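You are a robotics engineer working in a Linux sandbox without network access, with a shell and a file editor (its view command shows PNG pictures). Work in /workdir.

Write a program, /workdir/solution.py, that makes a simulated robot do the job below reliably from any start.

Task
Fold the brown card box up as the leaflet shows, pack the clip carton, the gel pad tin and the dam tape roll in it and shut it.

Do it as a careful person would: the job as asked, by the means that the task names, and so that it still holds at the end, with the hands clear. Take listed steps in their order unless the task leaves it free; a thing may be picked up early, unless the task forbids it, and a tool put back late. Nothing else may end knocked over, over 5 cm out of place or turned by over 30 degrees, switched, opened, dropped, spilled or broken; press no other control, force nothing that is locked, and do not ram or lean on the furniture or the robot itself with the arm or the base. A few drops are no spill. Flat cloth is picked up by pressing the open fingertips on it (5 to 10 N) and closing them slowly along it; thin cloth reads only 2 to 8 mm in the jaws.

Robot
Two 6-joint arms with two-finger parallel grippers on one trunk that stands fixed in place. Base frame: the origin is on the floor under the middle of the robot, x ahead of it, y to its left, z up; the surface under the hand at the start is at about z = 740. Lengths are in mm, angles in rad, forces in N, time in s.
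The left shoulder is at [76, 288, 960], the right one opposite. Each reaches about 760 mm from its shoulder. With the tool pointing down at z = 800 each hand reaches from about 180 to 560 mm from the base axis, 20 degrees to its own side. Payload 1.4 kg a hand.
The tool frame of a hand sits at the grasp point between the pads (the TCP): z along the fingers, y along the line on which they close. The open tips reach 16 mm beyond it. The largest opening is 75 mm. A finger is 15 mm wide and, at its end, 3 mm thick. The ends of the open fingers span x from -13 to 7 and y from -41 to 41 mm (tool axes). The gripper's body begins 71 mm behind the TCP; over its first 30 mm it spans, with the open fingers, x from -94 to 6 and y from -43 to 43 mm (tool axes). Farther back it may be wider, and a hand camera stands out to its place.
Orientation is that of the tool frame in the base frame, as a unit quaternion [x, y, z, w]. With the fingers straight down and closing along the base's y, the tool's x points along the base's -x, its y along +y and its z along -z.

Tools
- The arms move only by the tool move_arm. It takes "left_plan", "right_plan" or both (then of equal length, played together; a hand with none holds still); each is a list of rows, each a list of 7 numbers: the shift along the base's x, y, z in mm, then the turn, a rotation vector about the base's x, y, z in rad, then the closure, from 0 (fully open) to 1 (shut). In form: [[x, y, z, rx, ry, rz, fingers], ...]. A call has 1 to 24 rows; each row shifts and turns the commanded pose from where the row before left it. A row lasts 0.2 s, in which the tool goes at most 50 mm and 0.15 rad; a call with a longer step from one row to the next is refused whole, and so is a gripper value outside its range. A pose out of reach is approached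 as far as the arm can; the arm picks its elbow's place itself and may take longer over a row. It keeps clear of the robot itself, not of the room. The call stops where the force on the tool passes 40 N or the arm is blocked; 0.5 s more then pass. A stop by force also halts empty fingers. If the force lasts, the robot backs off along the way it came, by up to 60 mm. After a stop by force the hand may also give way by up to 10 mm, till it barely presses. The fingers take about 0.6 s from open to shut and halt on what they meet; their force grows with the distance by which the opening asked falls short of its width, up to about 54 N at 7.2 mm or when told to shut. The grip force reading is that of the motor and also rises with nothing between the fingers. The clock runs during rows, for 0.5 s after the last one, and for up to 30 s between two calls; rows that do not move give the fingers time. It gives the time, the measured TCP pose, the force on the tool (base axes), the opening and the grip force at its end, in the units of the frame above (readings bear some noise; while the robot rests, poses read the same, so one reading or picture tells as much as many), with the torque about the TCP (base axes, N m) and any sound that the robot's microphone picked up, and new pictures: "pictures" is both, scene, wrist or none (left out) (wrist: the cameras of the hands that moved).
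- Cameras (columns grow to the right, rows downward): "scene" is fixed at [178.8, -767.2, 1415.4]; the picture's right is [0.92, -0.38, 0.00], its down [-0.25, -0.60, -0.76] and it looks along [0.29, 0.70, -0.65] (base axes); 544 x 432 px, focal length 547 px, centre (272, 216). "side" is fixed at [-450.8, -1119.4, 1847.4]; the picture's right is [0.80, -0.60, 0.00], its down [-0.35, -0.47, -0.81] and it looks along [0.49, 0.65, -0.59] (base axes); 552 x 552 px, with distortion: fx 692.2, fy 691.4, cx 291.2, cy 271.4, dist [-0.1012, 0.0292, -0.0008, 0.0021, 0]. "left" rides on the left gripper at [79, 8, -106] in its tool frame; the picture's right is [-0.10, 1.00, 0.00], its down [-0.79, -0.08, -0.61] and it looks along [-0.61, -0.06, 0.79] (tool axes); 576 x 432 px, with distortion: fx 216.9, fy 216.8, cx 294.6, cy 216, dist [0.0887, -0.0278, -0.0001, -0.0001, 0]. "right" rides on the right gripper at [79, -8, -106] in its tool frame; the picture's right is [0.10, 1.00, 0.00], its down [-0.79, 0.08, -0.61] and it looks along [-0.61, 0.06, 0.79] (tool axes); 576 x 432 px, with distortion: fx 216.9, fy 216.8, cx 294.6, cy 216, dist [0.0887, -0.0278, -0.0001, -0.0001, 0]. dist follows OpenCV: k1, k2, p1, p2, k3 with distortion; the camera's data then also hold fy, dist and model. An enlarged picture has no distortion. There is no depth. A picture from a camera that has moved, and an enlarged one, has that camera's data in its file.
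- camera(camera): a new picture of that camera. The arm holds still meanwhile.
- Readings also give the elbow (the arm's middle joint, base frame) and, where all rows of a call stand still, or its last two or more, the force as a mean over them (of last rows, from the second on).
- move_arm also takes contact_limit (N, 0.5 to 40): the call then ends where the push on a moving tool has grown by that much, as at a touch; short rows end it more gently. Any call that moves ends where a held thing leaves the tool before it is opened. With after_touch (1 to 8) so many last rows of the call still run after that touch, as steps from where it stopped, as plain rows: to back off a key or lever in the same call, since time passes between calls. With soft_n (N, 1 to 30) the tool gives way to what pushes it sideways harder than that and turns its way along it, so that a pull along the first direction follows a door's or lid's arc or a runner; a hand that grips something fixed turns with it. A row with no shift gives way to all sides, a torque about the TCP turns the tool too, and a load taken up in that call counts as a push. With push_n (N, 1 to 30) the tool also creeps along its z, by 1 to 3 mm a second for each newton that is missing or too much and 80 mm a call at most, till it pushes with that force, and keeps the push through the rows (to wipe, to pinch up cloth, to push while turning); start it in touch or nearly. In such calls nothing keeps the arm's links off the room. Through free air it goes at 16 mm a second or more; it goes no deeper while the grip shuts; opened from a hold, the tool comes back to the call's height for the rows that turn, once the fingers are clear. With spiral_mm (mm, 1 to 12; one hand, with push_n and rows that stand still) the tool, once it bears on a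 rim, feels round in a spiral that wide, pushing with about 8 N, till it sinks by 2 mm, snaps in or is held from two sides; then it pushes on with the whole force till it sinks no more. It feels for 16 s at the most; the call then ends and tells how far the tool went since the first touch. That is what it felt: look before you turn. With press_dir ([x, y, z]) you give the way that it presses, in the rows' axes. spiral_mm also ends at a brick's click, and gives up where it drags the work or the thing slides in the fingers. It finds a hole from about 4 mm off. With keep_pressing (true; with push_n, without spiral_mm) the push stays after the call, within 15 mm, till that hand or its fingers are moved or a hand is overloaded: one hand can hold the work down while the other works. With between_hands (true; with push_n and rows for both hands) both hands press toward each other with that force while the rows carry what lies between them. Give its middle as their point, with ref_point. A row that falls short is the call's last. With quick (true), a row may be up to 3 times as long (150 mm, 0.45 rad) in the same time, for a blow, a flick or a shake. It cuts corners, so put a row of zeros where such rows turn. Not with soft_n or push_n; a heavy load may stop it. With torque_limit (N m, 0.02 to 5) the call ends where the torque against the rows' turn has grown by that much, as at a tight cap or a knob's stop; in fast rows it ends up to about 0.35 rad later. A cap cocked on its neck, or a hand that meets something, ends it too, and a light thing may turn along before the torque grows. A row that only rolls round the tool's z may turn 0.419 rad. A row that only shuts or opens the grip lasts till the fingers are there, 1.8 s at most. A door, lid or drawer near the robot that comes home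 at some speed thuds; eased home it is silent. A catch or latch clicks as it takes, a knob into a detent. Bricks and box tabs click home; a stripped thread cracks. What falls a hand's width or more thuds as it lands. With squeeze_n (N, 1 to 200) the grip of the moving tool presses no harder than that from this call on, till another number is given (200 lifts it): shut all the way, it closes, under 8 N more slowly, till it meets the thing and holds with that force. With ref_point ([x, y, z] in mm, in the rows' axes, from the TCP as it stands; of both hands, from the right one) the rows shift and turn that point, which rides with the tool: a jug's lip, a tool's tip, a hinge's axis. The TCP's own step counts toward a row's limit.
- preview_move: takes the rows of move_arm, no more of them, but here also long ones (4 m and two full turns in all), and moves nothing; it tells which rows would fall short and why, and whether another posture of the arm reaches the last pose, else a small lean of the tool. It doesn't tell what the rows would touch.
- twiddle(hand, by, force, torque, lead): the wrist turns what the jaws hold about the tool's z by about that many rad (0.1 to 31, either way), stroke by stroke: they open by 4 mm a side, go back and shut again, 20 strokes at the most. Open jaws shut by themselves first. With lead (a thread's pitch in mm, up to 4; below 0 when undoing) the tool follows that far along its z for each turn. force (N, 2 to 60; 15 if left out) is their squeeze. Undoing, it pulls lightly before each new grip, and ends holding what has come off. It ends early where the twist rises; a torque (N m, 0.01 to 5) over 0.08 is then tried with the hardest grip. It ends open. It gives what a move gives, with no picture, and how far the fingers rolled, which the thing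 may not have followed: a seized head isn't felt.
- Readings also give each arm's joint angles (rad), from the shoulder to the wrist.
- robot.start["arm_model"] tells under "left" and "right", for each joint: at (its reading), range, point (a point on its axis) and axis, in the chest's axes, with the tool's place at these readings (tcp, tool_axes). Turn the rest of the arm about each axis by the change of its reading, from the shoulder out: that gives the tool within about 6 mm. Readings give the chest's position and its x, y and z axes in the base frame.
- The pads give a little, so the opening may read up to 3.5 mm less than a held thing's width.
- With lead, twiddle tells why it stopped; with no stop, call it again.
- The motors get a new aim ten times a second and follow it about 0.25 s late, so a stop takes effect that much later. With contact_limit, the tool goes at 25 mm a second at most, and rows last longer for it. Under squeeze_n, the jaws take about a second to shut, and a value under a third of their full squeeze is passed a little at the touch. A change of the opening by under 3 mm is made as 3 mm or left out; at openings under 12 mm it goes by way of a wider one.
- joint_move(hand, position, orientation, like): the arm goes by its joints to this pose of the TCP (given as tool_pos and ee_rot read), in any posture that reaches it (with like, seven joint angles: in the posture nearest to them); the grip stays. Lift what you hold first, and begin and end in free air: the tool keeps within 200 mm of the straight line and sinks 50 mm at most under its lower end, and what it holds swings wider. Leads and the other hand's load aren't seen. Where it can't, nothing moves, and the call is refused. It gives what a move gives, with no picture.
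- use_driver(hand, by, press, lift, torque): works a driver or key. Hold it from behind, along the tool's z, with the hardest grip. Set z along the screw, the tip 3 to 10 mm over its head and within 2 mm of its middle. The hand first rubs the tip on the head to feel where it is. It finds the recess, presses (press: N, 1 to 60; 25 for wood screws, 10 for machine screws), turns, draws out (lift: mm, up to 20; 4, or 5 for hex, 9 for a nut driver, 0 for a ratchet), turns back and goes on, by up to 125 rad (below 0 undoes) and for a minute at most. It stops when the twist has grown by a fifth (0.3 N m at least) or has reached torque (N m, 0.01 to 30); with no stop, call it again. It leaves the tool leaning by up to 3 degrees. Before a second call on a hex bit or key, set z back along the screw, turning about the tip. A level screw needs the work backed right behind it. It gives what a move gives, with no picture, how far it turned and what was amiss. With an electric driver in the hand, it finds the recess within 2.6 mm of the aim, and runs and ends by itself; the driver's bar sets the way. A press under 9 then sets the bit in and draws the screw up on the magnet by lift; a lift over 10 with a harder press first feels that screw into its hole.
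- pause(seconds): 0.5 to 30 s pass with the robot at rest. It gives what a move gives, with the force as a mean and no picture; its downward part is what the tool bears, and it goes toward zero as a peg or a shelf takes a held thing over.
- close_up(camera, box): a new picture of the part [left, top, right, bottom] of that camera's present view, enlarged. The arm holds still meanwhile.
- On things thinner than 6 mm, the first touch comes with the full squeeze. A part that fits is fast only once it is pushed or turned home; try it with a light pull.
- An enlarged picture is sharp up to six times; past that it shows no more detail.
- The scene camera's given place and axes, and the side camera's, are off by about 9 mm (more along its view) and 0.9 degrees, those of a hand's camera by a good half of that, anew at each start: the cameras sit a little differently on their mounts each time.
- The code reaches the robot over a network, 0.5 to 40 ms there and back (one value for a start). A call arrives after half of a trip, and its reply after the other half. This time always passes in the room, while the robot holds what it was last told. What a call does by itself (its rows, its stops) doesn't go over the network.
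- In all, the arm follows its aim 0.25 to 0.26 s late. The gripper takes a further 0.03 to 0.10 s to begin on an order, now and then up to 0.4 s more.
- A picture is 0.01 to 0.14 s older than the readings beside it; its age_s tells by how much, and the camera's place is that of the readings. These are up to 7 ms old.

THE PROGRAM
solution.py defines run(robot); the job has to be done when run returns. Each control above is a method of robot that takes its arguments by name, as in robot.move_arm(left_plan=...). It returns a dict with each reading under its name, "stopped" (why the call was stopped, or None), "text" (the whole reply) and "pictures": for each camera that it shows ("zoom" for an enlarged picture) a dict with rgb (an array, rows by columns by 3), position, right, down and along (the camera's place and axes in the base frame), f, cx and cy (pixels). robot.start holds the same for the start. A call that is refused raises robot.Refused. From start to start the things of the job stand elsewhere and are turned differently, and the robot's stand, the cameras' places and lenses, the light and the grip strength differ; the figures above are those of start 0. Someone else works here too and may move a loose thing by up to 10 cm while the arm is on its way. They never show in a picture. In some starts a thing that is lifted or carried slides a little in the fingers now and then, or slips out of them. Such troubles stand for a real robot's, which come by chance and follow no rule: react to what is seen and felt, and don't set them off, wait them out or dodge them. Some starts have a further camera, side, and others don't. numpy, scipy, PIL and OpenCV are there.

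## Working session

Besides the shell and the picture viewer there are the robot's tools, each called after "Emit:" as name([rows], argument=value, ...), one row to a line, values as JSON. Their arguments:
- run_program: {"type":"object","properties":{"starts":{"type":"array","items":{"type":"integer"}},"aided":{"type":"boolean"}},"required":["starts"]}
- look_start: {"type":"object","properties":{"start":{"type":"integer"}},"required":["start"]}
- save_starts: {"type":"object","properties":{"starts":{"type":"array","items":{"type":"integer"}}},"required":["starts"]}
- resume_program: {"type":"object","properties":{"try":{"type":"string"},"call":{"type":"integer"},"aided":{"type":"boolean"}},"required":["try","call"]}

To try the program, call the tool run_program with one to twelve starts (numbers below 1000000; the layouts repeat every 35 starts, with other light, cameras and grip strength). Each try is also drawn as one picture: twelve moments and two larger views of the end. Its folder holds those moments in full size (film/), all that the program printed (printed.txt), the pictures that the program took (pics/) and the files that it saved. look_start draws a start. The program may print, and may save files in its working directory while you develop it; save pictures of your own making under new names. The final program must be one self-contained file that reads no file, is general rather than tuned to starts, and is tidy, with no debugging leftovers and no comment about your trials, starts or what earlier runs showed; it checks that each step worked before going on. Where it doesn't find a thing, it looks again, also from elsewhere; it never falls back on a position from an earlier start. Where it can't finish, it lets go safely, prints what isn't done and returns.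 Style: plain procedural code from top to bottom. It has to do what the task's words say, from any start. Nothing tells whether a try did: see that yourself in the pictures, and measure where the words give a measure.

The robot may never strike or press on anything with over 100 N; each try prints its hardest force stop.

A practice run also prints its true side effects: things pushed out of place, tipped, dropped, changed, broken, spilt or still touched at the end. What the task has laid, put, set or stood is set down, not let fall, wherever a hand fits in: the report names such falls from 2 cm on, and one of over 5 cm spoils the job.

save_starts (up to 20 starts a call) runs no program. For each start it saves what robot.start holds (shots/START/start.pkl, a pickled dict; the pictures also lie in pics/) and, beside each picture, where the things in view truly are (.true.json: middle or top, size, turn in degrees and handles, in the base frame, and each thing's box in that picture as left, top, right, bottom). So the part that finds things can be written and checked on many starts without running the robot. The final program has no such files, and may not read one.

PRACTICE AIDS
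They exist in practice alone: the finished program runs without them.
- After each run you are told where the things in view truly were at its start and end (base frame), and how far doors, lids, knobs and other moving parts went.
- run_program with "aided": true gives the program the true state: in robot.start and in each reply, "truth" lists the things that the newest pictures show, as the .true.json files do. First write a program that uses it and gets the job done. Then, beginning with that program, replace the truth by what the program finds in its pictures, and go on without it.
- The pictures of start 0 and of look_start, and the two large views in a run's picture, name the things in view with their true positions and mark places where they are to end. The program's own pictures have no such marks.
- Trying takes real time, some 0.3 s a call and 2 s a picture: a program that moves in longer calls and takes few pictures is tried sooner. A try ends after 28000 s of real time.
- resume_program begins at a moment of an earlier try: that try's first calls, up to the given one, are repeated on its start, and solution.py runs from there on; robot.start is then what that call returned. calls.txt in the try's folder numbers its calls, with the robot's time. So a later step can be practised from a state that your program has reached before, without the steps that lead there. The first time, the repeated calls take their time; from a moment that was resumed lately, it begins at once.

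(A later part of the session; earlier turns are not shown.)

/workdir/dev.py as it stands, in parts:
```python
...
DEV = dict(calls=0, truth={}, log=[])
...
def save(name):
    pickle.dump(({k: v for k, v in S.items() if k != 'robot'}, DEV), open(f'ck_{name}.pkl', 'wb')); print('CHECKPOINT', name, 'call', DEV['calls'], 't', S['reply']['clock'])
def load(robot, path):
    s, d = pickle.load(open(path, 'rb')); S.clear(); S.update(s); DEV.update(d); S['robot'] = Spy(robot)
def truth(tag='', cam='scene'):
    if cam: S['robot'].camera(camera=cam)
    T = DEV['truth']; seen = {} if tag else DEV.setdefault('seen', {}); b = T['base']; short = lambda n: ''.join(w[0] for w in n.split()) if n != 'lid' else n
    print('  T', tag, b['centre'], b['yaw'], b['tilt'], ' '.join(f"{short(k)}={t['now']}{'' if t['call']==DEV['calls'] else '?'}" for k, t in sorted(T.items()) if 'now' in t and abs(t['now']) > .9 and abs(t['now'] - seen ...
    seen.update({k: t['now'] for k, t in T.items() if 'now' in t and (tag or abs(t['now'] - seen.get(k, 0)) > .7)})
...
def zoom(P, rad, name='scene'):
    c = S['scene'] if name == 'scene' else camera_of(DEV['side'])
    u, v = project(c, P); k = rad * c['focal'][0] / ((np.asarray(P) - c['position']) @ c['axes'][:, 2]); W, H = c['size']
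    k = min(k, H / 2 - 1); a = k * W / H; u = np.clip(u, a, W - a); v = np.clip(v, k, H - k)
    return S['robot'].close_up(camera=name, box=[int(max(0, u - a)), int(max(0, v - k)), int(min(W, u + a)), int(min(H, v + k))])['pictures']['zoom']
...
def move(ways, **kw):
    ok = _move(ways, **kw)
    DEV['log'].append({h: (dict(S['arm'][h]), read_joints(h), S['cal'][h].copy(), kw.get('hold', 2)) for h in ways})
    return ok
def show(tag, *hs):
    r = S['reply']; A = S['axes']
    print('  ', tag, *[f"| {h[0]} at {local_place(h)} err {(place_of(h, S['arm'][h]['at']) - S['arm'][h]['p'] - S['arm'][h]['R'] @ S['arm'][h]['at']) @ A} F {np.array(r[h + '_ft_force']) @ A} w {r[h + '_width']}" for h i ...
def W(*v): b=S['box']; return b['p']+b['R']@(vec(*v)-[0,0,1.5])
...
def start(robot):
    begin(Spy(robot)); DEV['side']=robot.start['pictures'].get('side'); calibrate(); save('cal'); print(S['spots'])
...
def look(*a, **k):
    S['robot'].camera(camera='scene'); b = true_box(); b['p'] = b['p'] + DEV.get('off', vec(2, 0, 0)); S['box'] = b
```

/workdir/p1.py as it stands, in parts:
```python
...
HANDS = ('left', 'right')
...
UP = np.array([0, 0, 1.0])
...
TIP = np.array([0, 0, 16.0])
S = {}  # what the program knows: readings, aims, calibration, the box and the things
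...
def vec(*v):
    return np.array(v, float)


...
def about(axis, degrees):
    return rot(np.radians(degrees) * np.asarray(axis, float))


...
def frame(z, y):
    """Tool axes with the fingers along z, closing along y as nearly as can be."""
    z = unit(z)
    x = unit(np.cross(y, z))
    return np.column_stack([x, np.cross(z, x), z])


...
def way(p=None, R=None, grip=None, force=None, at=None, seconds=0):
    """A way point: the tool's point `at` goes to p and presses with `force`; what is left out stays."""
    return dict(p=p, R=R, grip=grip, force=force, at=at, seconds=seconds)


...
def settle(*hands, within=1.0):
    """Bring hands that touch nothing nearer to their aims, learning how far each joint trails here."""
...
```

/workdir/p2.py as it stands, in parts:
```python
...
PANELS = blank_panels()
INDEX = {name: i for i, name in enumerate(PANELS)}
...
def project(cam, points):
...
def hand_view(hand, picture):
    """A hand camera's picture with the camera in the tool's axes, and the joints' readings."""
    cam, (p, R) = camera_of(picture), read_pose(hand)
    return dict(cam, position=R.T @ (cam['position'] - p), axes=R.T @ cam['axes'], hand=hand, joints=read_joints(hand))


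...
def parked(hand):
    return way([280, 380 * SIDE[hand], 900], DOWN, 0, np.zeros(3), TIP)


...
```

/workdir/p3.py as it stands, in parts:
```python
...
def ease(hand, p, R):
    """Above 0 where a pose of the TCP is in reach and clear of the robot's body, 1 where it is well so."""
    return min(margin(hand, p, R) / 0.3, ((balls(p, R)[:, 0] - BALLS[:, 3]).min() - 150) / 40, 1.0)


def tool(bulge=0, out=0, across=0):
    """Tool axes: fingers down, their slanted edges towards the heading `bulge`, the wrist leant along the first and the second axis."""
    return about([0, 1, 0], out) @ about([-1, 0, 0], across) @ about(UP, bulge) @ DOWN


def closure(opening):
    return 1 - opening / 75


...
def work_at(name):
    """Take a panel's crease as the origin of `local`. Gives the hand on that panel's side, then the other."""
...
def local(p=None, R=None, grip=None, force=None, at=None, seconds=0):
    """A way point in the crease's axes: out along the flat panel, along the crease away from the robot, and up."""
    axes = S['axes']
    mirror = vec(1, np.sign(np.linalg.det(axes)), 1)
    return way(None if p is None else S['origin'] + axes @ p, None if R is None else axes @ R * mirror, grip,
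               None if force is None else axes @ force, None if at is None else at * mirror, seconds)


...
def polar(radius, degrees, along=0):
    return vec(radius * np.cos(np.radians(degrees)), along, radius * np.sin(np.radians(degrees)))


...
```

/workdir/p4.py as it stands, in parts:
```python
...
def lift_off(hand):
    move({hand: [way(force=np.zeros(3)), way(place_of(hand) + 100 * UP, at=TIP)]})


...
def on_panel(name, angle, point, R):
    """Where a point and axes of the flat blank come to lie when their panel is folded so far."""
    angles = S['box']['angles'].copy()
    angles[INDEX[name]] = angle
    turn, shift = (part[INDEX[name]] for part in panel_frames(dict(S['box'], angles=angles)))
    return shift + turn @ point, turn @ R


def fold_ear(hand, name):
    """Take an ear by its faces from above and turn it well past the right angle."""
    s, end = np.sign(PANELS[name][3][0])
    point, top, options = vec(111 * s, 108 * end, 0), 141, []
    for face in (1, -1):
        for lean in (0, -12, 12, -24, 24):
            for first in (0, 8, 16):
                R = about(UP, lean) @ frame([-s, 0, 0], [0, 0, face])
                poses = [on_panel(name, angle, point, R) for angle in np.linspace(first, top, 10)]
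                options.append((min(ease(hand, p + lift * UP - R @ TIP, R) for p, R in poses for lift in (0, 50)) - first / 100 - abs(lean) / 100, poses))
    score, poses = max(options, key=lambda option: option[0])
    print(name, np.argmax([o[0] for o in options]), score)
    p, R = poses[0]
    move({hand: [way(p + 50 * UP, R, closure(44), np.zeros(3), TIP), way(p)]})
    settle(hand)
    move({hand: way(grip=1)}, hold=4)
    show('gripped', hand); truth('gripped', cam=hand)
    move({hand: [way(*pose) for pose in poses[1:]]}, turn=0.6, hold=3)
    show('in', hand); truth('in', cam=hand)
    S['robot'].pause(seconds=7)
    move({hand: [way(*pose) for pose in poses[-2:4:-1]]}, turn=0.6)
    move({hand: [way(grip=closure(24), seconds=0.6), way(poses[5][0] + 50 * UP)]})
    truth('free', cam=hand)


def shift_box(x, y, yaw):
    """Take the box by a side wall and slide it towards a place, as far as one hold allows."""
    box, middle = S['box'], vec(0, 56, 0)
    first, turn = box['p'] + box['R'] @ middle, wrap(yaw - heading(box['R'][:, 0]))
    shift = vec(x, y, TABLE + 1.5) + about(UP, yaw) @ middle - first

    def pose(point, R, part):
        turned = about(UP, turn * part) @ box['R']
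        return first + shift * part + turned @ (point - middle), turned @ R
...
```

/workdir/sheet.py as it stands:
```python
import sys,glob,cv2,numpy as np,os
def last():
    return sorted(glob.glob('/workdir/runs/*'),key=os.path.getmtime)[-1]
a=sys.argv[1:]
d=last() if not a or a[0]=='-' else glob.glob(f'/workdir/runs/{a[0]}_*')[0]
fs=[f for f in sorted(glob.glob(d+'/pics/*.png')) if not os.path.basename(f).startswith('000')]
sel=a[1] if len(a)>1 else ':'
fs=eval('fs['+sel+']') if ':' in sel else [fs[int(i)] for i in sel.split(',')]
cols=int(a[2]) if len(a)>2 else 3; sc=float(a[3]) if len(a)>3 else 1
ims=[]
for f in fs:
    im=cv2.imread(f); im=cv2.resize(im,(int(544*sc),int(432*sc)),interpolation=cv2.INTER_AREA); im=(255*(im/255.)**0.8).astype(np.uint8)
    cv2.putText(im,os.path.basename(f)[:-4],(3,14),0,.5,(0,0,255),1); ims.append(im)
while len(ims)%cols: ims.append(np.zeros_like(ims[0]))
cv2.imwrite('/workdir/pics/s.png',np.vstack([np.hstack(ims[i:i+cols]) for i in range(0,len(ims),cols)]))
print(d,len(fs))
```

Emit:
resume_program(try="048_start12", call=205, aided=true)

```text
start 12: the program ran to its end; ended at 457 s after 20 calls; force stops 0; side effects: none; picture: runs/050_start12/film.png
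truly, at the start (base frame, mm): brown card box middle [316.0, -39.0, 741.0], turned -86.0 degrees; clip carton middle [433.0, -305.0, 750.0], turned 31.0 degrees; brown card box inside top [318.0, -39.0, 743.0], turned -86.0 degrees; gel pad tin middle [323.0, -341.0, 749.0], turned -97.0 degrees; dam tape roll middle [405.0, 160.0, 749.0], turned -166.0 degrees; brown card box left side middle [308.0, 72.0, 741.0], turned to 0.0 degrees (shut 90.0, open 0.0); brown card box left front ear middle [214.0, 65.0, 741.0], turned to -0.0 degrees (shut 90.0, open 0.0); brown card box front wall middle [223.0, -46.0, 741.0], turned to -0.0 degrees (shut 90.0, open 0.0); brown card box wall top middle [195.0, -48.0, 741.0], turned to -0.0 degrees (shut 90.0, open 0.0); brown card box inner wall middle [168.0, -50.0, 741.0], turned to -0.0 degrees (shut 90.0, open 0.0); brown card box left back ear middle [401.0, 78.0, 741.0], turned to 0.0 degrees (shut 90.0, open 0.0); brown card box back wall middle [410.0, -33.0, 741.0], turned to -0.0 degrees (shut 90.0, open 0.0); brown card box right side middle [324.0, -150.0, 741.0], turned to 0.0 degrees (shut 90.0, open 0.0); brown card box right front ear middle [229.0, -157.0, 741.0], turned to -0.0 degrees (shut 90.0, open 0.0); brown card box left lid wing middle [494.0, 74.0, 741.0], turned to 0.0 degrees (shut 90.0, open 0.0); brown card box right back ear middle [417.0, -143.0, 741.0], turned to 0.0 degrees (shut 90.0, open 0.0)
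truly, at the end (base frame, mm): brown card box middle [361.0, 6.0, 741.0], turned 2.0 degrees; clip carton middle [433.0, -305.0, 750.0], turned 31.0 degrees; brown card box inside top [361.0, 7.0, 743.0], turned 2.0 degrees; gel pad tin middle [323.0, -341.0, 749.0], turned -97.0 degrees; dam tape roll middle [231.0, 260.0, 749.0], turned 80.0 degrees; brown card box lid flap middle [353.0, 272.0, 742.0], turned to 0.0 degrees (shut 90.0, open 0.0); brown card box left lid wing middle [255.0, 188.0, 742.0], turned to 0.3 degrees (shut 90.0, open 0.0); brown card box lid middle [356.0, 188.0, 742.0], turned to -0.1 degrees (shut 90.0, open 0.0); brown card box right lid wing middle [456.0, 194.0, 742.0], turned to 0.2 degrees (shut 90.0, open 0.0); brown card box back wall middle [358.0, 99.0, 742.0], turned to 0.1 degrees (shut 90.0, open 0.0); brown card box left back ear middle [300.0, 73.0, 766.0], turned to 82.4 degrees (shut 90.0, open 0.0); brown card box left front ear middle [307.0, -62.0, 766.0], turned to 89.6 degrees (shut 90.0, open 0.0); brown card box wall top middle [364.0, -60.0, 791.0], turned to 79.2 degrees (shut 90.0, open 0.0); brown card box front wall middle [364.0, -64.0, 766.0], turned to 89.5 degrees (shut 90.0, open 0.0); brown card box inner wall middle [364.0, -56.0, 768.0], turned to 99.8 degrees (shut 90.0, open 0.0); brown card box right back ear middle [419.0, 79.0, 767.0], turned to 78.6 degrees (shut 90.0, open 0.0)
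truly, parts that move: brown card box left side turns from 90 (shut) to 0 (open) degrees: 0 at the start, 0 to 90.7 on the way, 90.6 at the end; brown card box left front ear turns from 90 (shut) to 0 (open) degrees: -0 at the start, -0 to 89.6 on the way, 89.6 at the end; brown card box front wall turns from 90 (shut) to 0 (open) degrees: -0 at the start, -0 to 89.5 on the way, 89.5 at the end; brown card box wall top turns from 90 (shut) to 0 (open) degrees: -0 at the start, -0 to 79.2 on the way, 79.2 at the end; brown card box inner wall turns from 90 (shut) to 0 (open) degrees: -0 at the start, -0 to 99.8 on the way, 99.8 at the end; brown card box left back ear turns from 90 (shut) to 0 (open) degrees: 0 at the start, 0 to 82.4 on the way, 82.4 at the end; brown card box back wall turns from 90 (shut) to 0 (open) degrees: -0 at the start, -0 to 0.1 on the way, 0.1 at the end; brown card box right side turns from 90 (shut) to 0 (open) degrees: 0 at the start, 0 to 88.7 on the way, 88.7 at the end
   STOP 211 None ['right hand out of reach, approached as far as the arm can: row 8 (row 8: the arm would meet the other arm; short by 2.0 mm and 0.052 rad)']
   STOP 212 None ['right hand out of reach, approached as far as the arm can: row 1 (row 1: the arm would meet the other arm; short by 11.0 mm and 0.017 rad)']
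   STOP 213 None ['right hand out of reach, approached as far as the arm can: row 1 (row 1: the arm would meet the other arm; short by 7.0 mm and 0.017 rad)']
   3 | r at [-8.   3.  89.9] err [-0.  0. -0.] F [-0.5  0.3  2.6] w 27.0 gap 24
  T  [359.0, 6.0, 741.0] 2.0 0 iw=99.8 wt=79.2
[] ['stopped', 'text', 'clock', 'chest position', 'chest axes', 'truth', 'pictures']
   STOP 215 None ['right hand out of reach, approached as far as the arm can: row 1 (row 1: the arm would meet the other arm; short by 9.0 mm and 0.017 rad)']
   8 | r at [-8.   3.  89.8] err [ 0. -0. -0.] F [-0.7  0.   1.7] w 27.0 gap 24
  T  [359.0, 6.0, 741.0] 2.0 0 
[] ['stopped', 'text', 'clock', 'chest position', 'chest axes', 'truth', 'pictures']
   STOP 217 None ['right hand out of reach, approached as far as the arm can: row 1 (row 1: the arm would meet the other arm; short by 12.0 mm and 0.017 rad)']
   14 | r at [-8.   2.9 89.8] err [-0. -0. -0.] F [0.5 0.2 2.3] w 27.0 gap 24
  T  [359.0, 6.0, 741.0] 2.0 0 
[] ['stopped', 'text', 'clock', 'chest position', 'chest axes', 'truth', 'pictures']
   STOP 219 None ['right hand out of reach, approached as far as the arm can: row 1 (row 1: the arm would meet the other arm; short by 13.0 mm and 0.017 rad)']
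   22 | r at [-7.9  2.8 89.7] err [-0.  0.  0.] F [0.3 1.  2.2] w 27.0 gap 24
  T  [359.0, 6.0, 741.0] 2.0 0 
[] ['stopped', 'text', 'clock', 'chest position', 'chest axes', 'truth', 'pictures']
   STOP 221 None ['right hand out of reach, approached as far as the arm can: row 1 (row 1: the arm would meet the other arm; short by 15.0 mm and 0.017 rad)']
   30 | r at [-7.9  2.8 89.6] err [ 0.  0. -0.] F [-0.4  0.7  2.5] w 27.0 gap 24
  T  [359.0, 6.0, 741.0] 2.0 0 
[] ['stopped', 'text', 'clock', 'chest position', 'chest axes', 'truth', 'pictures']
  T free [359.0, 6.0, 741.0] 2.0 0 fw=89.5 iw=99.8 lbe=82.4 lfe=89.6? ls=90.7 rbe=78.6 rfe=89.6 rs=88.7 wt=79.2
  T front [361.0, 6.0, 741.0] 2.0 0 fw=89.5 iw=99.8 lbe=82.4 lfe=89.6? ls=90.6? rbe=78.6 rfe=89.6 rs=88.7? wt=79.2
CHECKPOINT front call 230 t 456.7
```

```bash
cd /workdir && tail -2 runs/050_start12/calls.txt; cat > x4.py <<'E'
def run(robot):
    load(robot,'/workdir/runs/050_start12/ck_front.pkl')
    DEV['calls']=225
    hand, holder = work_at('front wall')
    move({hand: [local([-3.5, 0, 110], tool(160), 1, at=TIP), local([-3.5,0,56])]}); settle(hand)
    move({hand: local([-3.5,0,50])}, speed=20)
    for f in (3,8,14,22,30):
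        move({hand: way(force=-f*UP)}, hold=4); show(f, hand); truth(cam=hand); print([l for l in S['reply']['text'].split('\n') if 'ound' in l or 'lick' in l])
    lift_off(hand); truth('free', cam=hand)
    move({h:parked(h) for h in HANDS}); look()
    truth('front'); zoom(W(0,0,20),130); zoom(W(0,0,20),130,'side'); save('front')
E
./mk.sh p1.py p2.py p3.py p4.py dev.py x4.py; python dry.py
```

```text
224 456.8 s close_up
225 456.9 s close_up
dry ok
```

Emit:
resume_program(try="050_start12", call=225, aided=true)

```text
start 12: the program ran to its end; ended at 480 s after 23 calls; force stops 0; side effects: none; picture: runs/051_start12/film.png
truly, at the start (base frame, mm): brown card box middle [316.0, -39.0, 741.0], turned -86.0 degrees; clip carton middle [433.0, -305.0, 750.0], turned 31.0 degrees; brown card box inside top [318.0, -39.0, 743.0], turned -86.0 degrees; gel pad tin middle [323.0, -341.0, 749.0], turned -97.0 degrees; dam tape roll middle [405.0, 160.0, 749.0], turned -166.0 degrees; brown card box left side middle [308.0, 72.0, 741.0], turned to 0.0 degrees (shut 90.0, open 0.0); brown card box left front ear middle [214.0, 65.0, 741.0], turned to -0.0 degrees (shut 90.0, open 0.0); brown card box front wall middle [223.0, -46.0, 741.0], turned to -0.0 degrees (shut 90.0, open 0.0); brown card box wall top middle [195.0, -48.0, 741.0], turned to -0.0 degrees (shut 90.0, open 0.0); brown card box inner wall middle [168.0, -50.0, 741.0], turned to -0.0 degrees (shut 90.0, open 0.0); brown card box left back ear middle [401.0, 78.0, 741.0], turned to 0.0 degrees (shut 90.0, open 0.0); brown card box back wall middle [410.0, -33.0, 741.0], turned to -0.0 degrees (shut 90.0, open 0.0); brown card box right side middle [324.0, -150.0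, 741.0], turned to 0.0 degrees (shut 90.0, open 0.0); brown card box right front ear middle [229.0, -157.0, 741.0], turned to -0.0 degrees (shut 90.0, open 0.0); brown card box left lid wing middle [494.0, 74.0, 741.0], turned to 0.0 degrees (shut 90.0, open 0.0); brown card box right back ear middle [417.0, -143.0, 741.0], turned to 0.0 degrees (shut 90.0, open 0.0)
truly, at the end (base frame, mm): brown card box middle [362.0, 5.0, 742.0], turned 2.0 degrees; clip carton middle [433.0, -305.0, 750.0], turned 31.0 degrees; brown card box inside top [362.0, 7.0, 743.0], turned 2.0 degrees; gel pad tin middle [323.0, -341.0, 749.0], turned -97.0 degrees; dam tape roll middle [231.0, 260.0, 749.0], turned 80.0 degrees; brown card box lid flap middle [353.0, 271.0, 742.0], turned to 0.0 degrees (shut 90.0, open 0.0); brown card box left lid wing middle [256.0, 187.0, 742.0], turned to 0.3 degrees (shut 90.0, open 0.0); brown card box lid middle [356.0, 187.0, 742.0], turned to 0.1 degrees (shut 90.0, open 0.0); brown card box right lid wing middle [456.0, 194.0, 742.0], turned to 0.2 degrees (shut 90.0, open 0.0); brown card box back wall middle [359.0, 99.0, 742.0], turned to -0.1 degrees (shut 90.0, open 0.0); brown card box left back ear middle [301.0, 73.0, 766.0], turned to 82.4 degrees (shut 90.0, open 0.0); brown card box left front ear middle [308.0, -63.0, 766.0], turned to 89.6 degrees (shut 90.0, open 0.0); brown card box wall top middle [365.0, -61.0, 791.0], turned to 90.5 degrees (shut 90.0, open 0.0); brown card box front wall middle [365.0, -64.0, 766.0], turned to 89.4 degrees (shut 90.0, open 0.0); brown card box right back ear middle [420.0, 79.0, 766.0], turned to 78.5 degrees (shut 90.0, open 0.0); brown card box inner wall middle [365.0, -57.0, 766.0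], turned to 88.7 degrees (shut 90.0, open 0.0)
truly, parts that move: brown card box left side turns from 90 (shut) to 0 (open) degrees: 0 at the start, 0 to 90.7 on the way, 90.5 at the end; brown card box left front ear turns from 90 (shut) to 0 (open) degrees: -0 at the start, -0 to 89.6 on the way, 89.6 at the end; brown card box front wall turns from 90 (shut) to 0 (open) degrees: -0 at the start, -0 to 89.6 on the way, 89.4 at the end; brown card box wall top turns from 90 (shut) to 0 (open) degrees: -0 at the start, -0 to 90.5 on the way, 90.5 at the end; brown card box inner wall turns from 90 (shut) to 0 (open) degrees: -0 at the start, -0 to 99.8 on the way, 88.7 at the end; brown card box left back ear turns from 90 (shut) to 0 (open) degrees: 0 at the start, 0 to 82.4 on the way, 82.4 at the end; brown card box back wall turns from 90 (shut) to 0 (open) degrees: -0 at the start, -0.3 to 0.1 on the way, -0.1 at the end; brown card box right side turns from 90 (shut) to 0 (open) degrees: 0 at the start, 0 to 89.2 on the way, 89.2 at the end
   SOUND 226 heard: click, click
   3 | r at [-3.1 -2.  49.7] err [ 0.4 -2.  -0.3] F [-3.8  4.1 10.6] w 0.0 gap 286
  T  [362.0, 5.0, 741.0] 2.0 0 iw=96.9 wt=82.2
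[]
   8 | r at [-2.7 -2.  49.4] err [ 0.8 -2.  -0.6] F [ 0.2 -0.5 13.2] w 0.0 gap 287
  T  [362.0, 5.0, 741.0] 2.0 0 
[]
   14 | r at [-2.9 -2.3 48.7] err [ 0.6 -2.3 -1.3] F [ 0.8 -1.4 18.7] w 0.0 gap 287
  T  [362.0, 5.0, 741.0] 2.0 0 iw=93.1 rs=89.0 wt=86.1
[]
   22 | r at [-2.6 -3.  47.8] err [ 0.9 -3.  -2.2] F [ 0.5 -0.9 27. ] w 0.0 gap 288
  T  [362.0, 5.0, 742.0] 2.0 0 iw=89.5 wt=89.7
[]
   30 | r at [-0.3 -5.8 43. ] err [ 3.2 -5.8 -7. ] F [ 1.3 -0.9 33.3] w 0.0 gap 290
  T  [362.0, 5.0, 742.0] 2.0 0 iw=88.8 wt=90.4
[]
  T free [362.0, 5.0, 742.0] 2.0 0 fw=89.4 iw=88.7 lbe=82.4 lfe=89.6 ls=90.5 rbe=78.5 rfe=89.6 rs=89.2 wt=90.5
  T front [362.0, 5.0, 742.0] 2.0 0 fw=89.4 iw=88.7 lbe=82.4 lfe=89.6 ls=90.5? rbe=78.5 rfe=89.6? rs=89.2? wt=90.5
CHECKPOINT front call 248 t 479.9
```

```bash
cd /workdir && python sheet.py 051 -2: 2 1
```

```text
/workdir/runs/051_start12 2
```

View /workdir/pics/s.png

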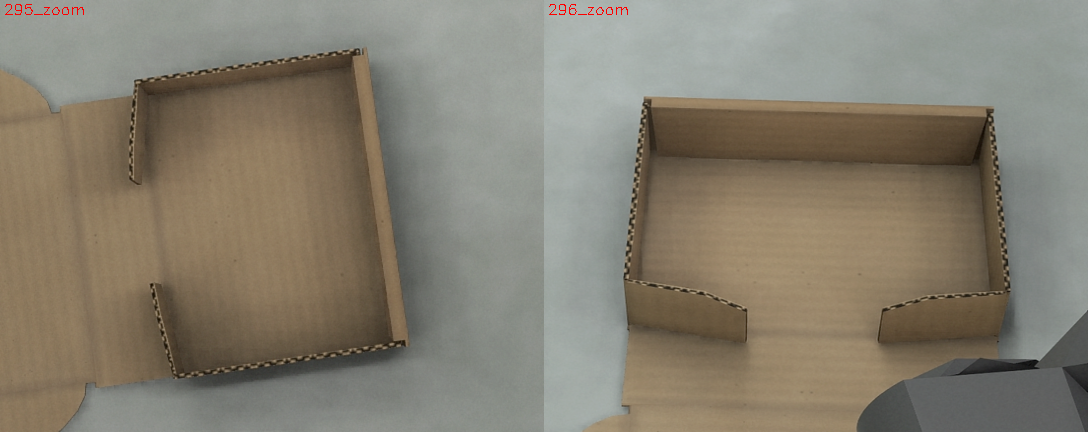

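```bash
cd /workdir && tail -2 runs/051_start12/calls.txt; python - <<'E'
s=open('p4.py').read()
i=s.index('def fold_ear(hand, name):'); j=s.index('def shift_box(')
s=s[:i]+'''def fold_ear(hand, name):
    """Take an ear by its faces from above and turn it well past the right angle."""
    s, end = np.sign(PANELS[name][3][0])
    point, top, now, options = vec(119 * s, 112 * end, 0), 153, S['box']['angles'][INDEX[name]], []
    for face in (1, -1):
        for lean in (0, -12, 12, -24, 24):
            for first in (0, 8, 16):
                R = about(UP, lean) @ frame([-s, 0, 0], [0, 0, face])
                poses = [on_panel(name, angle, point, R) for angle in np.linspace(now + first, top, 10)]
                score = min(ease(hand, p + lift * UP - R @ TIP, R) for p, R in poses for lift in (0, 50))
                options.append((score - first / 100 - abs(lean) / 100, R, first))
    score, R, first = max(options, key=lambda option: option[0])
    print(name, np.argmax([o[0] for o in options]), score)

    def turned(angle, lift=0, grip=None):
        p, turn = on_panel(name, angle, point, R)
        return way(p + lift * UP, turn, grip, np.zeros(3), np.zeros(3))

    move({hand: [turned(now + first, 50, closure(44)), turned(now + first)]})
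    settle(hand)
    move({hand: way(grip=1)}, hold=4)
    show('gripped', hand); truth('gripped', cam=hand)
    move({hand: [turned(angle) for angle in np.linspace(now + first, top, 10)[1:]]}, turn=0.6, hold=3)
    show('in', hand); truth('in', cam=hand)
    S['robot'].pause(seconds=7)
    move({hand: [turned(angle) for angle in np.linspace(top, 94, 5)[1:]]}, turn=0.6)
    move({hand: [way(grip=closure(24), seconds=0.6), turned(94, 50)]})
    truth('free', cam=hand)


'''+s[j:]
s+='''

def raise_back():
    """Bring the back wall square to the base: the lid is held flat while the tray is rocked up onto the wall."""
    holder, hand = work_at('back wall')

    def pushing(angle, force, radius=146):
        return local(polar(radius, 164 - angle), tool(90, np.interp(angle, [0, 90], [-58, -12])), 1, polar(-force, 170 - angle), TIP)

    move({holder: [local([64, 0, 100], tool(180, 40), closure(20), np.zeros(3), TIP), local([64, 0, 12])], hand: [local([-170, 0, 110], tool(90, -58), 1, np.zeros(3), TIP), pushing(0, 0, 156)]})
    move({holder: [local([64, 0, 4]), local(force=-18 * UP)]}, speed=40)
    move({hand: [pushing(0, 0), pushing(0, 4)]}, speed=30)
    for a in (15, 30, 50, 70, 92):
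        move({hand: [pushing(b, 5) for b in (a - 10, a - 5, a)]}, speed=60)
        show(a, hand); truth(cam=hand)
    S['robot'].pause(seconds=7)
    move({hand: [pushing(a, 3) for a in np.linspace(85, 48, 6)] + [pushing(46, 0, 180)]}, speed=60)
    truth('released', cam=hand)
    lift_off(holder)
'''
open('p4.py','w').write(s)
E
cat > x4.py <<'E'
def run(robot):
    load(robot,'/workdir/runs/051_start12/ck_front.pkl')
    work_at('back wall')
    for n in ('left back ear','right back ear'): fold_ear('left',n)
    move({h:parked(h) for h in HANDS}); look(); save('ears2')
    raise_back()
    move({h:parked(h) for h in HANDS}); truth('back'); zoom(W(0,80,20),200,'side'); save('back')
E
./mk.sh p1.py p2.py p3.py p4.py dev.py x4.py; python dry.py -v 2>&1 | tail -22
```

```text
247 480.0 s close_up
248 480.1 s close_up
   line 809 ['l m=0.82 x=217'] gap=358 [array([321.,  75., 774.])]
   line 811 ['l m=0.73 x=216'] gap=267 [array([298.,  27., 774.])]
   line 814 ['l m=0.73 x=216'] gap=271 [array([322.,  66., 774.])]
   line 815 ['l m=0.63 x=216'] gap=328 [array([322.,  66., 824.])]
   line 807 ['l m=0.45 x=244'] gap=335 [array([403.,  81., 775.])]
   line 809 ['l m=0.59 x=299'] gap=364 [array([403.,  81., 775.])]
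   line 811 ['l m=0.44 x=297'] gap=288 [array([429.,  32., 774.])]
   line 814 ['l m=0.52 x=298'] gap=291 [array([403.,  69., 775.])]
   line 815 ['l m=0.45 x=298'] gap=351 [array([403.,  69., 825.])]
   line 985 ['l m=0.43 x=173', 'r m=0.48 x=173'] gap=379 [array([280., 380., 916.]), array([ 280., -380.,  916.])]
   line 906 ['l m=0.47 x=174', 'r m=0.47 x=180'] gap=201 [array([359., 148., 766.]), array([368., -89., 793.])]
   line 907 ['l m=0.81 x=294'] gap=200 [array([359., 148., 758.])]
   line 908 ['r m=0.54 x=264'] gap=191 [array([367., -80., 790.])]
   line 910 ['r m=0.56 x=263'] gap=173 [array([367., -63., 827.])]
   line 910 ['r m=0.71 x=262'] gap=152 [array([366., -38., 858.])]
   line 910 ['r m=0.87 x=260'] gap=110 [array([364.,   6., 888.])]
   line 910 ['r m=0.61 x=257'] gap=60 [array([362.,  58., 902.])]
!! line 910 ['r m=-0.03 x=254'] gap=3 [array([360., 116., 896.])]
   line 913 ['r m=0.18 x=255'] gap=12 [array([365., -20., 914.])]
   line 752 ['l m=0.81 x=294'] gap=129 [array([360., 146., 860.])]
   line 987 ['l m=0.43 x=173', 'r m=0.47 x=173'] gap=173 [array([280., 380., 916.]), array([ 280., -380.,  916.])]
dry ok
```

```bash
cd /workdir && sed -i 's/\[0, 90\], \[-58, -12\]/[0, 90], [-58, -34]/' p4.py; ./mk.sh p1.py p2.py p3.py p4.py dev.py x4.py; python dry.py
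```

```text
dry ok!! line 910 ['r m=0.82 x=256'] gap=6 [array([361., 110., 894.])]
```

Emit:
resume_program(try="051_start12", call=248, aided=true)

```text
start 12: the program crashed; ended at 537 s after 26 calls; force stops 0; side effects: none; picture: runs/052_start12/film.png
truly, at the start (base frame, mm): brown card box middle [316.0, -39.0, 741.0], turned -86.0 degrees; clip carton middle [433.0, -305.0, 750.0], turned 31.0 degrees; brown card box inside top [318.0, -39.0, 743.0], turned -86.0 degrees; gel pad tin middle [323.0, -341.0, 749.0], turned -97.0 degrees; dam tape roll middle [405.0, 160.0, 749.0], turned -166.0 degrees; brown card box left side middle [308.0, 72.0, 741.0], turned to 0.0 degrees (shut 90.0, open 0.0); brown card box left front ear middle [214.0, 65.0, 741.0], turned to -0.0 degrees (shut 90.0, open 0.0); brown card box front wall middle [223.0, -46.0, 741.0], turned to -0.0 degrees (shut 90.0, open 0.0); brown card box wall top middle [195.0, -48.0, 741.0], turned to -0.0 degrees (shut 90.0, open 0.0); brown card box inner wall middle [168.0, -50.0, 741.0], turned to -0.0 degrees (shut 90.0, open 0.0); brown card box left back ear middle [401.0, 78.0, 741.0], turned to 0.0 degrees (shut 90.0, open 0.0); brown card box back wall middle [410.0, -33.0, 741.0], turned to -0.0 degrees (shut 90.0, open 0.0); brown card box right side middle [324.0, -150.0, 741.0], turned to 0.0 degrees (shut 90.0, open 0.0); brown card box right front ear middle [229.0, -157.0, 741.0], turned to -0.0 degrees (shut 90.0, open 0.0); brown card box left lid wing middle [494.0, 74.0, 741.0], turned to 0.0 degrees (shut 90.0, open 0.0); brown card box right back ear middle [417.0, -143.0, 741.0], turned to 0.0 degrees (shut 90.0, open 0.0)
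truly, at the end (base frame, mm): brown card box middle [264.0, -39.0, 742.0], turned -57.0 degrees; clip carton middle [433.0, -305.0, 750.0], turned 31.0 degrees; brown card box inside top [266.0, -38.0, 743.0], turned -57.0 degrees; gel pad tin middle [323.0, -341.0, 749.0], turned -97.0 degrees; dam tape roll middle [231.0, 260.0, 749.0], turned 80.0 degrees; brown card box right front ear middle [241.0, -123.0, 766.0], turned to 89.6 degrees (shut 90.0, open 0.0); brown card box left lid wing middle [364.0, 146.0, 742.0], turned to 0.3 degrees (shut 90.0, open 0.0); brown card box right side middle [312.0, -112.0, 766.0], turned to 89.2 degrees (shut 90.0, open 0.0); brown card box wall top middle [209.0, -75.0, 791.0], turned to 90.4 degrees (shut 90.0, open 0.0); brown card box front wall middle [206.0, -77.0, 766.0], turned to 89.4 degrees (shut 90.0, open 0.0); brown card box inner wall middle [212.0, -73.0, 766.0], turned to 88.7 degrees (shut 90.0, open 0.0); brown card box left back ear middle [296.0, 56.0, 766.0], turned to 61.4 degrees (shut 90.0, open 0.0); brown card box right back ear middle [356.0, -50.0, 766.0], turned to 78.5 degrees (shut 90.0, open 0.0); brown card box left side middle [217.0, 33.0, 766.0], turned to 90.4 degrees (shut 90.0, open 0.0); brown card box lid flap middle [487.0, 107.0, 742.0], turned to 0.0 degrees (shut 90.0, open 0.0); brown card box lid middle [417.0, 61.0, 741.0], turned to 0.1 degrees (shut 90.0, open 0.0)
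truly, parts that move: brown card box left side turns from 90 (shut) to 0 (open) degrees: 0 at the start, 0 to 90.5 on the way, 90.4 at the end; brown card box left front ear turns from 90 (shut) to 0 (open) degrees: -0 at the start, -0 to 89.6 on the way, 89.6 at the end; brown card box front wall turns from 90 (shut) to 0 (open) degrees: -0 at the start, -0 to 89.6 on the way, 89.4 at the end; brown card box wall top turns from 90 (shut) to 0 (open) degrees: -0 at the start, -0 to 90.5 on the way, 90.4 at the end; brown card box inner wall turns from 90 (shut) to 0 (open) degrees: -0 at the start, -0 to 99.8 on the way, 88.7 at the end; brown card box left back ear turns from 90 (shut) to 0 (open) degrees: 0 at the start, 0 to 90.5 on the way, 61.4 at the end; brown card box back wall turns from 90 (shut) to 0 (open) degrees: -0 at the start, -0.4 to 0.1 on the way, -0.1 at the end; brown card box right side turns from 90 (shut) to 0 (open) degrees: 0 at the start, 0 to 89.2 on the way, 89.2 at the end
left back ear 15 1.0
   gripped | l at [  2.3 -39.8  32. ] err [-0.5  0.5 -0.1] F [-0.8  3.  -0.1] w 1.9 gap 358
  T gripped [363.0, 5.0, 742.0] 2.0 0 fw=89.4 iw=88.7 lbe=82.2 lfe=89.6 ls=90.5 rbe=78.5 rfe=89.6? rs=89.2 wt=90.5
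   in | l at [-44.9 -62.   33.5] err [-0.4  3.2  1.1] F [-2.6  3.9  0.4] w 1.9 gap 267
  T in [262.0, -42.0, 743.0] -60.0 0 fw=89.4 iw=88.7 lbe=90.5 lfe=89.6 ls=90.5 rbe=78.5 rfe=89.6? rs=89.2 wt=90.5
  T free [264.0, -39.0, 742.0] -57.0 0 fw=89.4 iw=88.7 lbe=61.4 lfe=89.6 ls=90.4 rbe=78.5 rfe=89.6? rs=89.2 wt=90.4
right back ear 15 1.0
   gripped | l at [ 6.1 41.9 33.3] err [0.2 0.3 0.2] F [-2.9  4.1 -1.4] w 0.0 gap 365
  T gripped [264.0, -39.0, 742.0] -57.0 0 fw=89.4? iw=88.7 lbe=61.4 lfe=89.6 ls=90.4 rbe=78.5 rfe=89.6? rs=89.2 wt=90.4?
   in | l at [-46.   66.2  34.2] err [-1.5  0.3  1.4] F [ 5.2 -7.   1. ] w 0.0 gap 287
  T in [264.0, -39.0, 742.0] -57.0 0 fw=89.4? iw=88.7 lbe=61.4 lfe=89.6? ls=90.4 rbe=78.5 rfe=89.6 rs=89.2 wt=90.4?
  T free [264.0, -39.0, 742.0] -57.0 0 fw=89.4? iw=88.7 lbe=61.4 lfe=89.6? ls=90.4 rbe=78.5 rfe=89.6? rs=89.2 wt=90.4
CHECKPOINT ears2 call 274 t 536.5
Traceback (most recent call last):
  File "solution.py", line 986, in run
    raise_back()
    ~~~~~~~~~~^^
  File "solution.py", line 906, in raise_back
    move({holder: [local([64, 0, 100], tool(180, 40), closure(20), np.zeros(3), TIP), local([64, 0, 12])], hand: [local([-170, 0, 110], tool(90, -58), 1, np.zeros(3), TIP), pushing(0, 0, 156)]})
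    ~~~~^^^^^^^^^^^^^^^^^^^^^^^^^^^^^^^^^^^^^^^^^^^^^^^^^^^^^^^^^^^^^^^^^^^^^^^^^^^^^^^^^^^^^^^^^^^^^^^^^^^^^^^^^^^^^^^^^^^^^^^^^^^^^^^^^^^^^^^^^^^^^^^^^^^^^^^^^^^^^^^^^^^^^^^^^^^^^^^^^^^^^^^^^^
  File "solution.py", line 959, in move
    ok = _move(ways, **kw)
  File "solution.py", line 218, in move
    plan = {h: aims(h, path) for h, path in sample(ways, speed, turn).items()}
               ~~~~^^^^^^^^^
  File "solution.py", line 206, in aims
    raise Trouble(f'the {hand} hand does not reach {np.round(state["p"])}')
<run_path>.Trouble: the left hand does not reach [381.  57. 857.]
```

```bash
cd /workdir && cat > x4.py <<'E'
def run(robot):
    load(robot,'/workdir/runs/051_start12/ck_front.pkl')
    work_at('back wall')
    move({'right':[local([-141,0,120],tool(180,40)@np.eye(3) if 0 else tool(90,-35),1,np.zeros(3),TIP)]})
    move({'right':[local([-135,0,56]),]}); move({'right':[local([-135,0,50.5]),local(force=-12*UP)]},speed=30)
    for n in ('left back ear','right back ear'): fold_ear('left',n)
    lift_off('right')
    move({h:parked(h) for h in HANDS}); look(); save('ears2')
    raise_back()
    move({h:parked(h) for h in HANDS}); truth('back'); zoom(W(0,80,20),200,'side'); save('back')
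E
./mk.sh p1.py p2.py p3.py p4.py dev.py x4.py; python dry.py
```

```text
dry ok!! line 910 ['r m=0.82 x=256'] gap=6 [array([361., 110., 894.])]
```

Emit:
resume_program(try="051_start12", call=248, aided=true)

```text
start 12: the program ran to its end; ended at 583 s after 52 calls; force stops 0; side effects: none; picture: runs/053_start12/film.png
truly, at the start (base frame, mm): brown card box middle [316.0, -39.0, 741.0], turned -86.0 degrees; clip carton middle [433.0, -305.0, 750.0], turned 31.0 degrees; brown card box inside top [318.0, -39.0, 743.0], turned -86.0 degrees; gel pad tin middle [323.0, -341.0, 749.0], turned -97.0 degrees; dam tape roll middle [405.0, 160.0, 749.0], turned -166.0 degrees; brown card box left side middle [308.0, 72.0, 741.0], turned to 0.0 degrees (shut 90.0, open 0.0); brown card box left front ear middle [214.0, 65.0, 741.0], turned to -0.0 degrees (shut 90.0, open 0.0); brown card box front wall middle [223.0, -46.0, 741.0], turned to -0.0 degrees (shut 90.0, open 0.0); brown card box wall top middle [195.0, -48.0, 741.0], turned to -0.0 degrees (shut 90.0, open 0.0); brown card box inner wall middle [168.0, -50.0, 741.0], turned to -0.0 degrees (shut 90.0, open 0.0); brown card box left back ear middle [401.0, 78.0, 741.0], turned to 0.0 degrees (shut 90.0, open 0.0); brown card box back wall middle [410.0, -33.0, 741.0], turned to -0.0 degrees (shut 90.0, open 0.0); brown card box right side middle [324.0, -150.0, 741.0], turned to 0.0 degrees (shut 90.0, open 0.0); brown card box right front ear middle [229.0, -157.0, 741.0], turned to -0.0 degrees (shut 90.0, open 0.0); brown card box left lid wing middle [494.0, 74.0, 741.0], turned to 0.0 degrees (shut 90.0, open 0.0); brown card box right back ear middle [417.0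, -143.0, 741.0], turned to 0.0 degrees (shut 90.0, open 0.0)
truly, at the end (base frame, mm): brown card box middle [364.0, 30.0, 789.0], turned 3.0 degrees; clip carton middle [433.0, -305.0, 750.0], turned 31.0 degrees; brown card box inside top [364.0, 33.0, 789.0], turned 3.0 degrees; gel pad tin middle [323.0, -341.0, 749.0], turned -97.0 degrees; dam tape roll middle [231.0, 260.0, 749.0], turned 80.0 degrees; brown card box lid flap middle [350.0, 277.0, 742.0], turned to 0.0 degrees (shut 90.0, open 0.0); brown card box left lid wing middle [254.0, 191.0, 742.0], turned to 0.3 degrees (shut 90.0, open 0.0); brown card box lid middle [355.0, 194.0, 742.0], turned to -0.0 degrees (shut 90.0, open 0.0); brown card box right lid wing middle [455.0, 202.0, 742.0], turned to 0.3 degrees (shut 90.0, open 0.0); brown card box left back ear middle [302.0, 91.0, 762.0], turned to 90.7 degrees (shut 90.0, open 0.0); brown card box back wall middle [360.0, 105.0, 741.0], turned to 43.2 degrees (shut 90.0, open 0.0); brown card box right back ear middle [420.0, 100.0, 761.0], turned to 85.6 degrees (shut 90.0, open 0.0); brown card box left side middle [277.0, 42.0, 807.0], turned to 90.8 degrees (shut 90.0, open 0.0); brown card box wall top middle [365.0, 16.0, 870.0], turned to 89.3 degrees (shut 90.0, open 0.0); brown card box right side middle [450.0, 52.0, 807.0], turned to 89.2 degrees (shut 90.0, open 0.0); brown card box front wall middle [366.0, -3.0, 854.0], turned to 89.4 degrees (shut 90.0, open 0.0)
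truly, parts that move: brown card box left side turns from 90 (shut) to 0 (open) degrees: 0 at the start, 0 to 91.1 on the way, 90.8 at the end; brown card box left front ear turns from 90 (shut) to 0 (open) degrees: -0 at the start, -0 to 90 on the way, 89.6 at the end; brown card box front wall turns from 90 (shut) to 0 (open) degrees: -0 at the start, -0 to 90.5 on the way, 89.4 at the end; brown card box wall top turns from 90 (shut) to 0 (open) degrees: -0 at the start, -0 to 90.5 on the way, 89.3 at the end; brown card box inner wall turns from 90 (shut) to 0 (open) degrees: -0 at the start, -0 to 89.9 on the way, 89.9 at the end; brown card box left back ear turns from 90 (shut) to 0 (open) degrees: 0 at the start, 0 to 154.1 on the way, 90.7 at the end; brown card box back wall turns from 90 (shut) to 0 (open) degrees: -0 at the start, -0.7 to 88.8 on the way, 43.2 at the end; brown card box right side turns from 90 (shut) to 0 (open) degrees: 0 at the start, 0 to 90.2 on the way, 89.2 at the end
left back ear 15 1.0
   gripped | l at [  4.5 -40.7  32.3] err [ 1.7 -0.4  0.2] F [-0.2  2.1 -0.1] w 2.2 gap 96
  T gripped [365.0, 9.0, 742.0] 3.0 0 fw=90.5 iw=89.0 lbe=83.4 lfe=90.0 ls=90.6 rbe=78.5 rfe=90.0 rs=89.3 wt=90.1
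   in | l at [-38.7 -63.2  34.3] err [5.9 2.  2. ] F [-0.6  3.5  0.9] w 2.2 gap 34
  T in [365.0, 10.0, 743.0] 3.0 1 fw=90.5 iw=89.0 lbe=153.7 lfe=90.0 ls=91.1 rbe=78.5 rfe=90.0 rs=89.3 wt=90.1
  T free [365.0, 10.0, 741.0] 3.0 0 fw=90.5 iw=89.0 lbe=91.9 lfe=90.0 ls=90.9 rbe=78.5 rfe=90.0 rs=89.3 wt=90.1
right back ear 15 1.0
   gripped | l at [10.9 42.8 33.1] err [ 5.   1.3 -0.1] F [-3.3  6.2  0.1] w 2.2 gap 95
  T gripped [366.0, 10.0, 742.0] 2.0 0 fw=89.9 iw=89.2 lbe=91.8 lfe=89.6 ls=90.8 rbe=79.3 rfe=89.6 rs=90.2 wt=90.0
   in | l at [-39.2  61.6  33.6] err [ 5.3 -4.3  0.8] F [ 4.6 -3.5  0.7] w 2.4 gap 22
  T in [365.0, 11.0, 743.0] 3.0 1 fw=90.5 iw=89.2 lbe=91.8 lfe=90.0 ls=90.8 rbe=144.3 rfe=90.0 rs=89.3 wt=89.9
  T free [365.0, 11.0, 742.0] 3.0 0 fw=89.9 iw=89.3 lbe=91.8 lfe=89.6 ls=90.8 rbe=86.3 rfe=89.6 rs=89.2 wt=89.9
CHECKPOINT ears2 call 280 t 546.5
   15 | r at [-128.4   -3.    60.6] err [ -3.3  -3.  -14.6] F [-6.4 -1.7 -1.2] w 0.0 gap 177
  T  [365.0, 14.0, 762.0] 3.0 15 bw=11.4 iw=89.6 lbe=91.6 lid=3.4 rbe=86.0 rfe=90.0 wt=89.6
   30 | r at [-105.9   -1.2   92.3] err [ -4.5  -1.2 -12.7] F [-6.2 -1.7  0.7] w 0.0 gap 156
  T  [365.0, 22.0, 778.0] 3.0 31 bw=31.3
   50 | r at [-61.4  -1.2 125.7] err [-2.  -1.2 -7.7] F [-5.1 -3.   5.1] w 0.0 gap 114
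  T  [364.0, 41.0, 798.0] 3.0 55 bw=54.5 rbe=86.8
   70 | r at [ -9.2  -0.8 139.2] err [ 1.  -0.8 -6.4] F [-4.8 -5.7  4.8] w 0.0 gap 61
  T  [362.0, 65.0, 809.0] 3.0 77 bw=76.7 lbe=90.7 rbe=88.6
   92 | r at [ 27.   -0.7 138.2] err [-18.1  -0.7  -0.7] F [-11.8  -5.7  10.3] w 0.0 gap 24
  T  [361.0, 79.0, 811.0] 3.0 89 bw=88.7 rbe=89.5
  T released [364.0, 30.0, 789.0] 3.0 43 bw=43.2 fw=89.4 iw=89.9 lbe=90.7 lfe=89.6 ls=90.8? rbe=85.6 rfe=89.6 rs=89.2? wt=89.3
  T back [364.0, 30.0, 789.0] 3.0 43 bw=43.2 fw=89.4? iw=89.9? lbe=90.7 lfe=89.6 ls=90.8 rbe=85.6 rfe=89.6? rs=89.2 wt=89.3
CHECKPOINT back call 300 t 583.1
```

```bash
cd /workdir && ls runs/053_start12/film runs/053_start12/pics | tail -30; python - <<'E'
import cv2,glob,numpy as np
a=cv2.imread('start0/pics/000_side.png'); b=cv2.imread('shots/12/pics/000_side.png') if glob.glob('shots/12/pics/000_side.png') else a
fs=sorted(glob.glob('runs/053_start12/pics/*zoom*.png')); z=cv2.imread(fs[-1]); 
f=sorted(glob.glob('runs/053_start12/film/*.png')); im=cv2.imread(f[-2]); print(im.shape,z.shape)
cv2.imwrite('pics/s.png',np.hstack([cv2.resize(z,(552,552)),cv2.resize(im,(int(552*im.shape[1]/im.shape[0]),552))]))
E
python -c "
import json;print(json.load(open('/workdir/shots/12/pics/000_scene.true.json'))[:1])" 2>/dev/null | cut -c1-600
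```

```text
308_left.json
308_left.png
310_left.json
310_left.png
315_left.json
315_left.png
322_left.json
322_left.png
324_left.json
324_left.png
329_left.json
329_left.png
332_scene.json
332_scene.png
337_right.json
337_right.png
339_right.json
339_right.png
341_right.json
341_right.png
343_right.json
343_right.png
345_right.json
345_right.png
349_right.json
349_right.png
352_scene.json
352_scene.png
353_zoom.json
353_zoom.png
(400, 640, 3) (552, 552, 3)
```

View /workdir/pics/s.png

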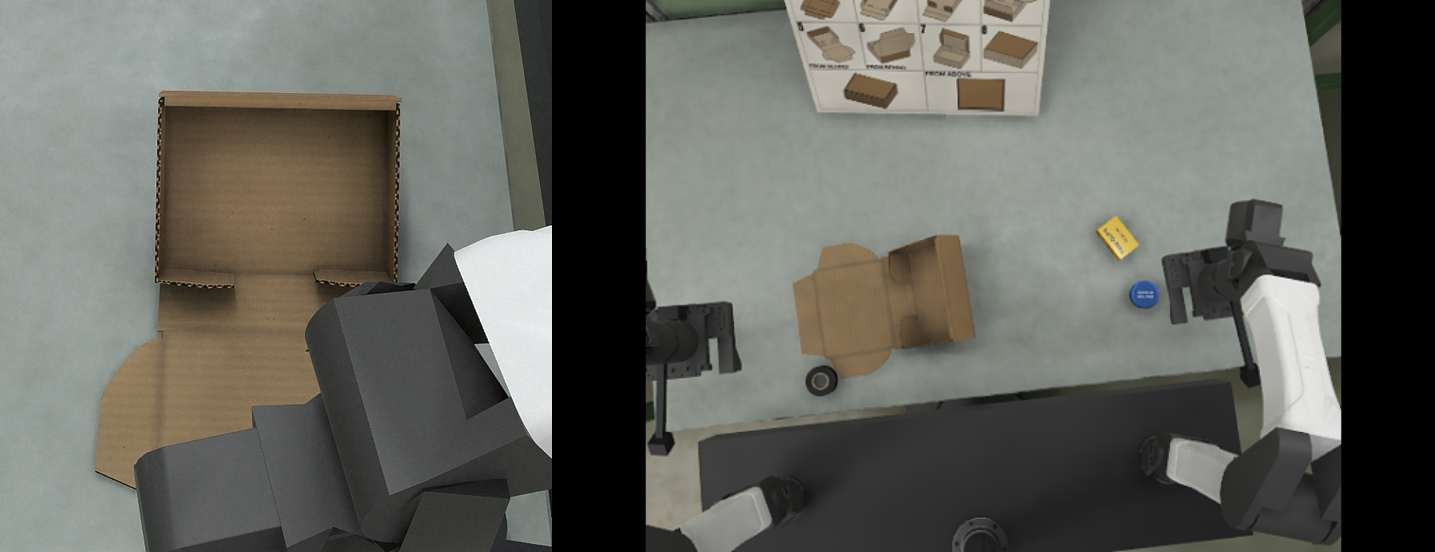

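```bash
cd /workdir && python - <<'E'
import pickle,cv2,numpy as np
G={}; exec(open('p1.py').read()+open('p2.py').read(),G); globals().update(G)
st=pickle.load(open('shots/12/start.pkl','rb')); S['reply']=st
v=hand_view('left',st['pictures']['left']); im=cv2.resize((255*(v['rgb']/255.)**.5).astype(np.uint8)[...,::-1],None,fx=2,fy=2,interpolation=cv2.INTER_CUBIC)
for s in (-1,1):
  for z in (16,0,-15,-30,-45,-60):
    for t in (0,5,10,15):
        u=project(v,[6,s*(37.5+t),z])*2; cv2.circle(im,tuple(np.int32(u).tolist()),2,(0,0,255) if t else (0,255,0),-1)
cv2.imwrite('pics/s.png',im[350:,150:1000])
E
```

```text
(no output)
```

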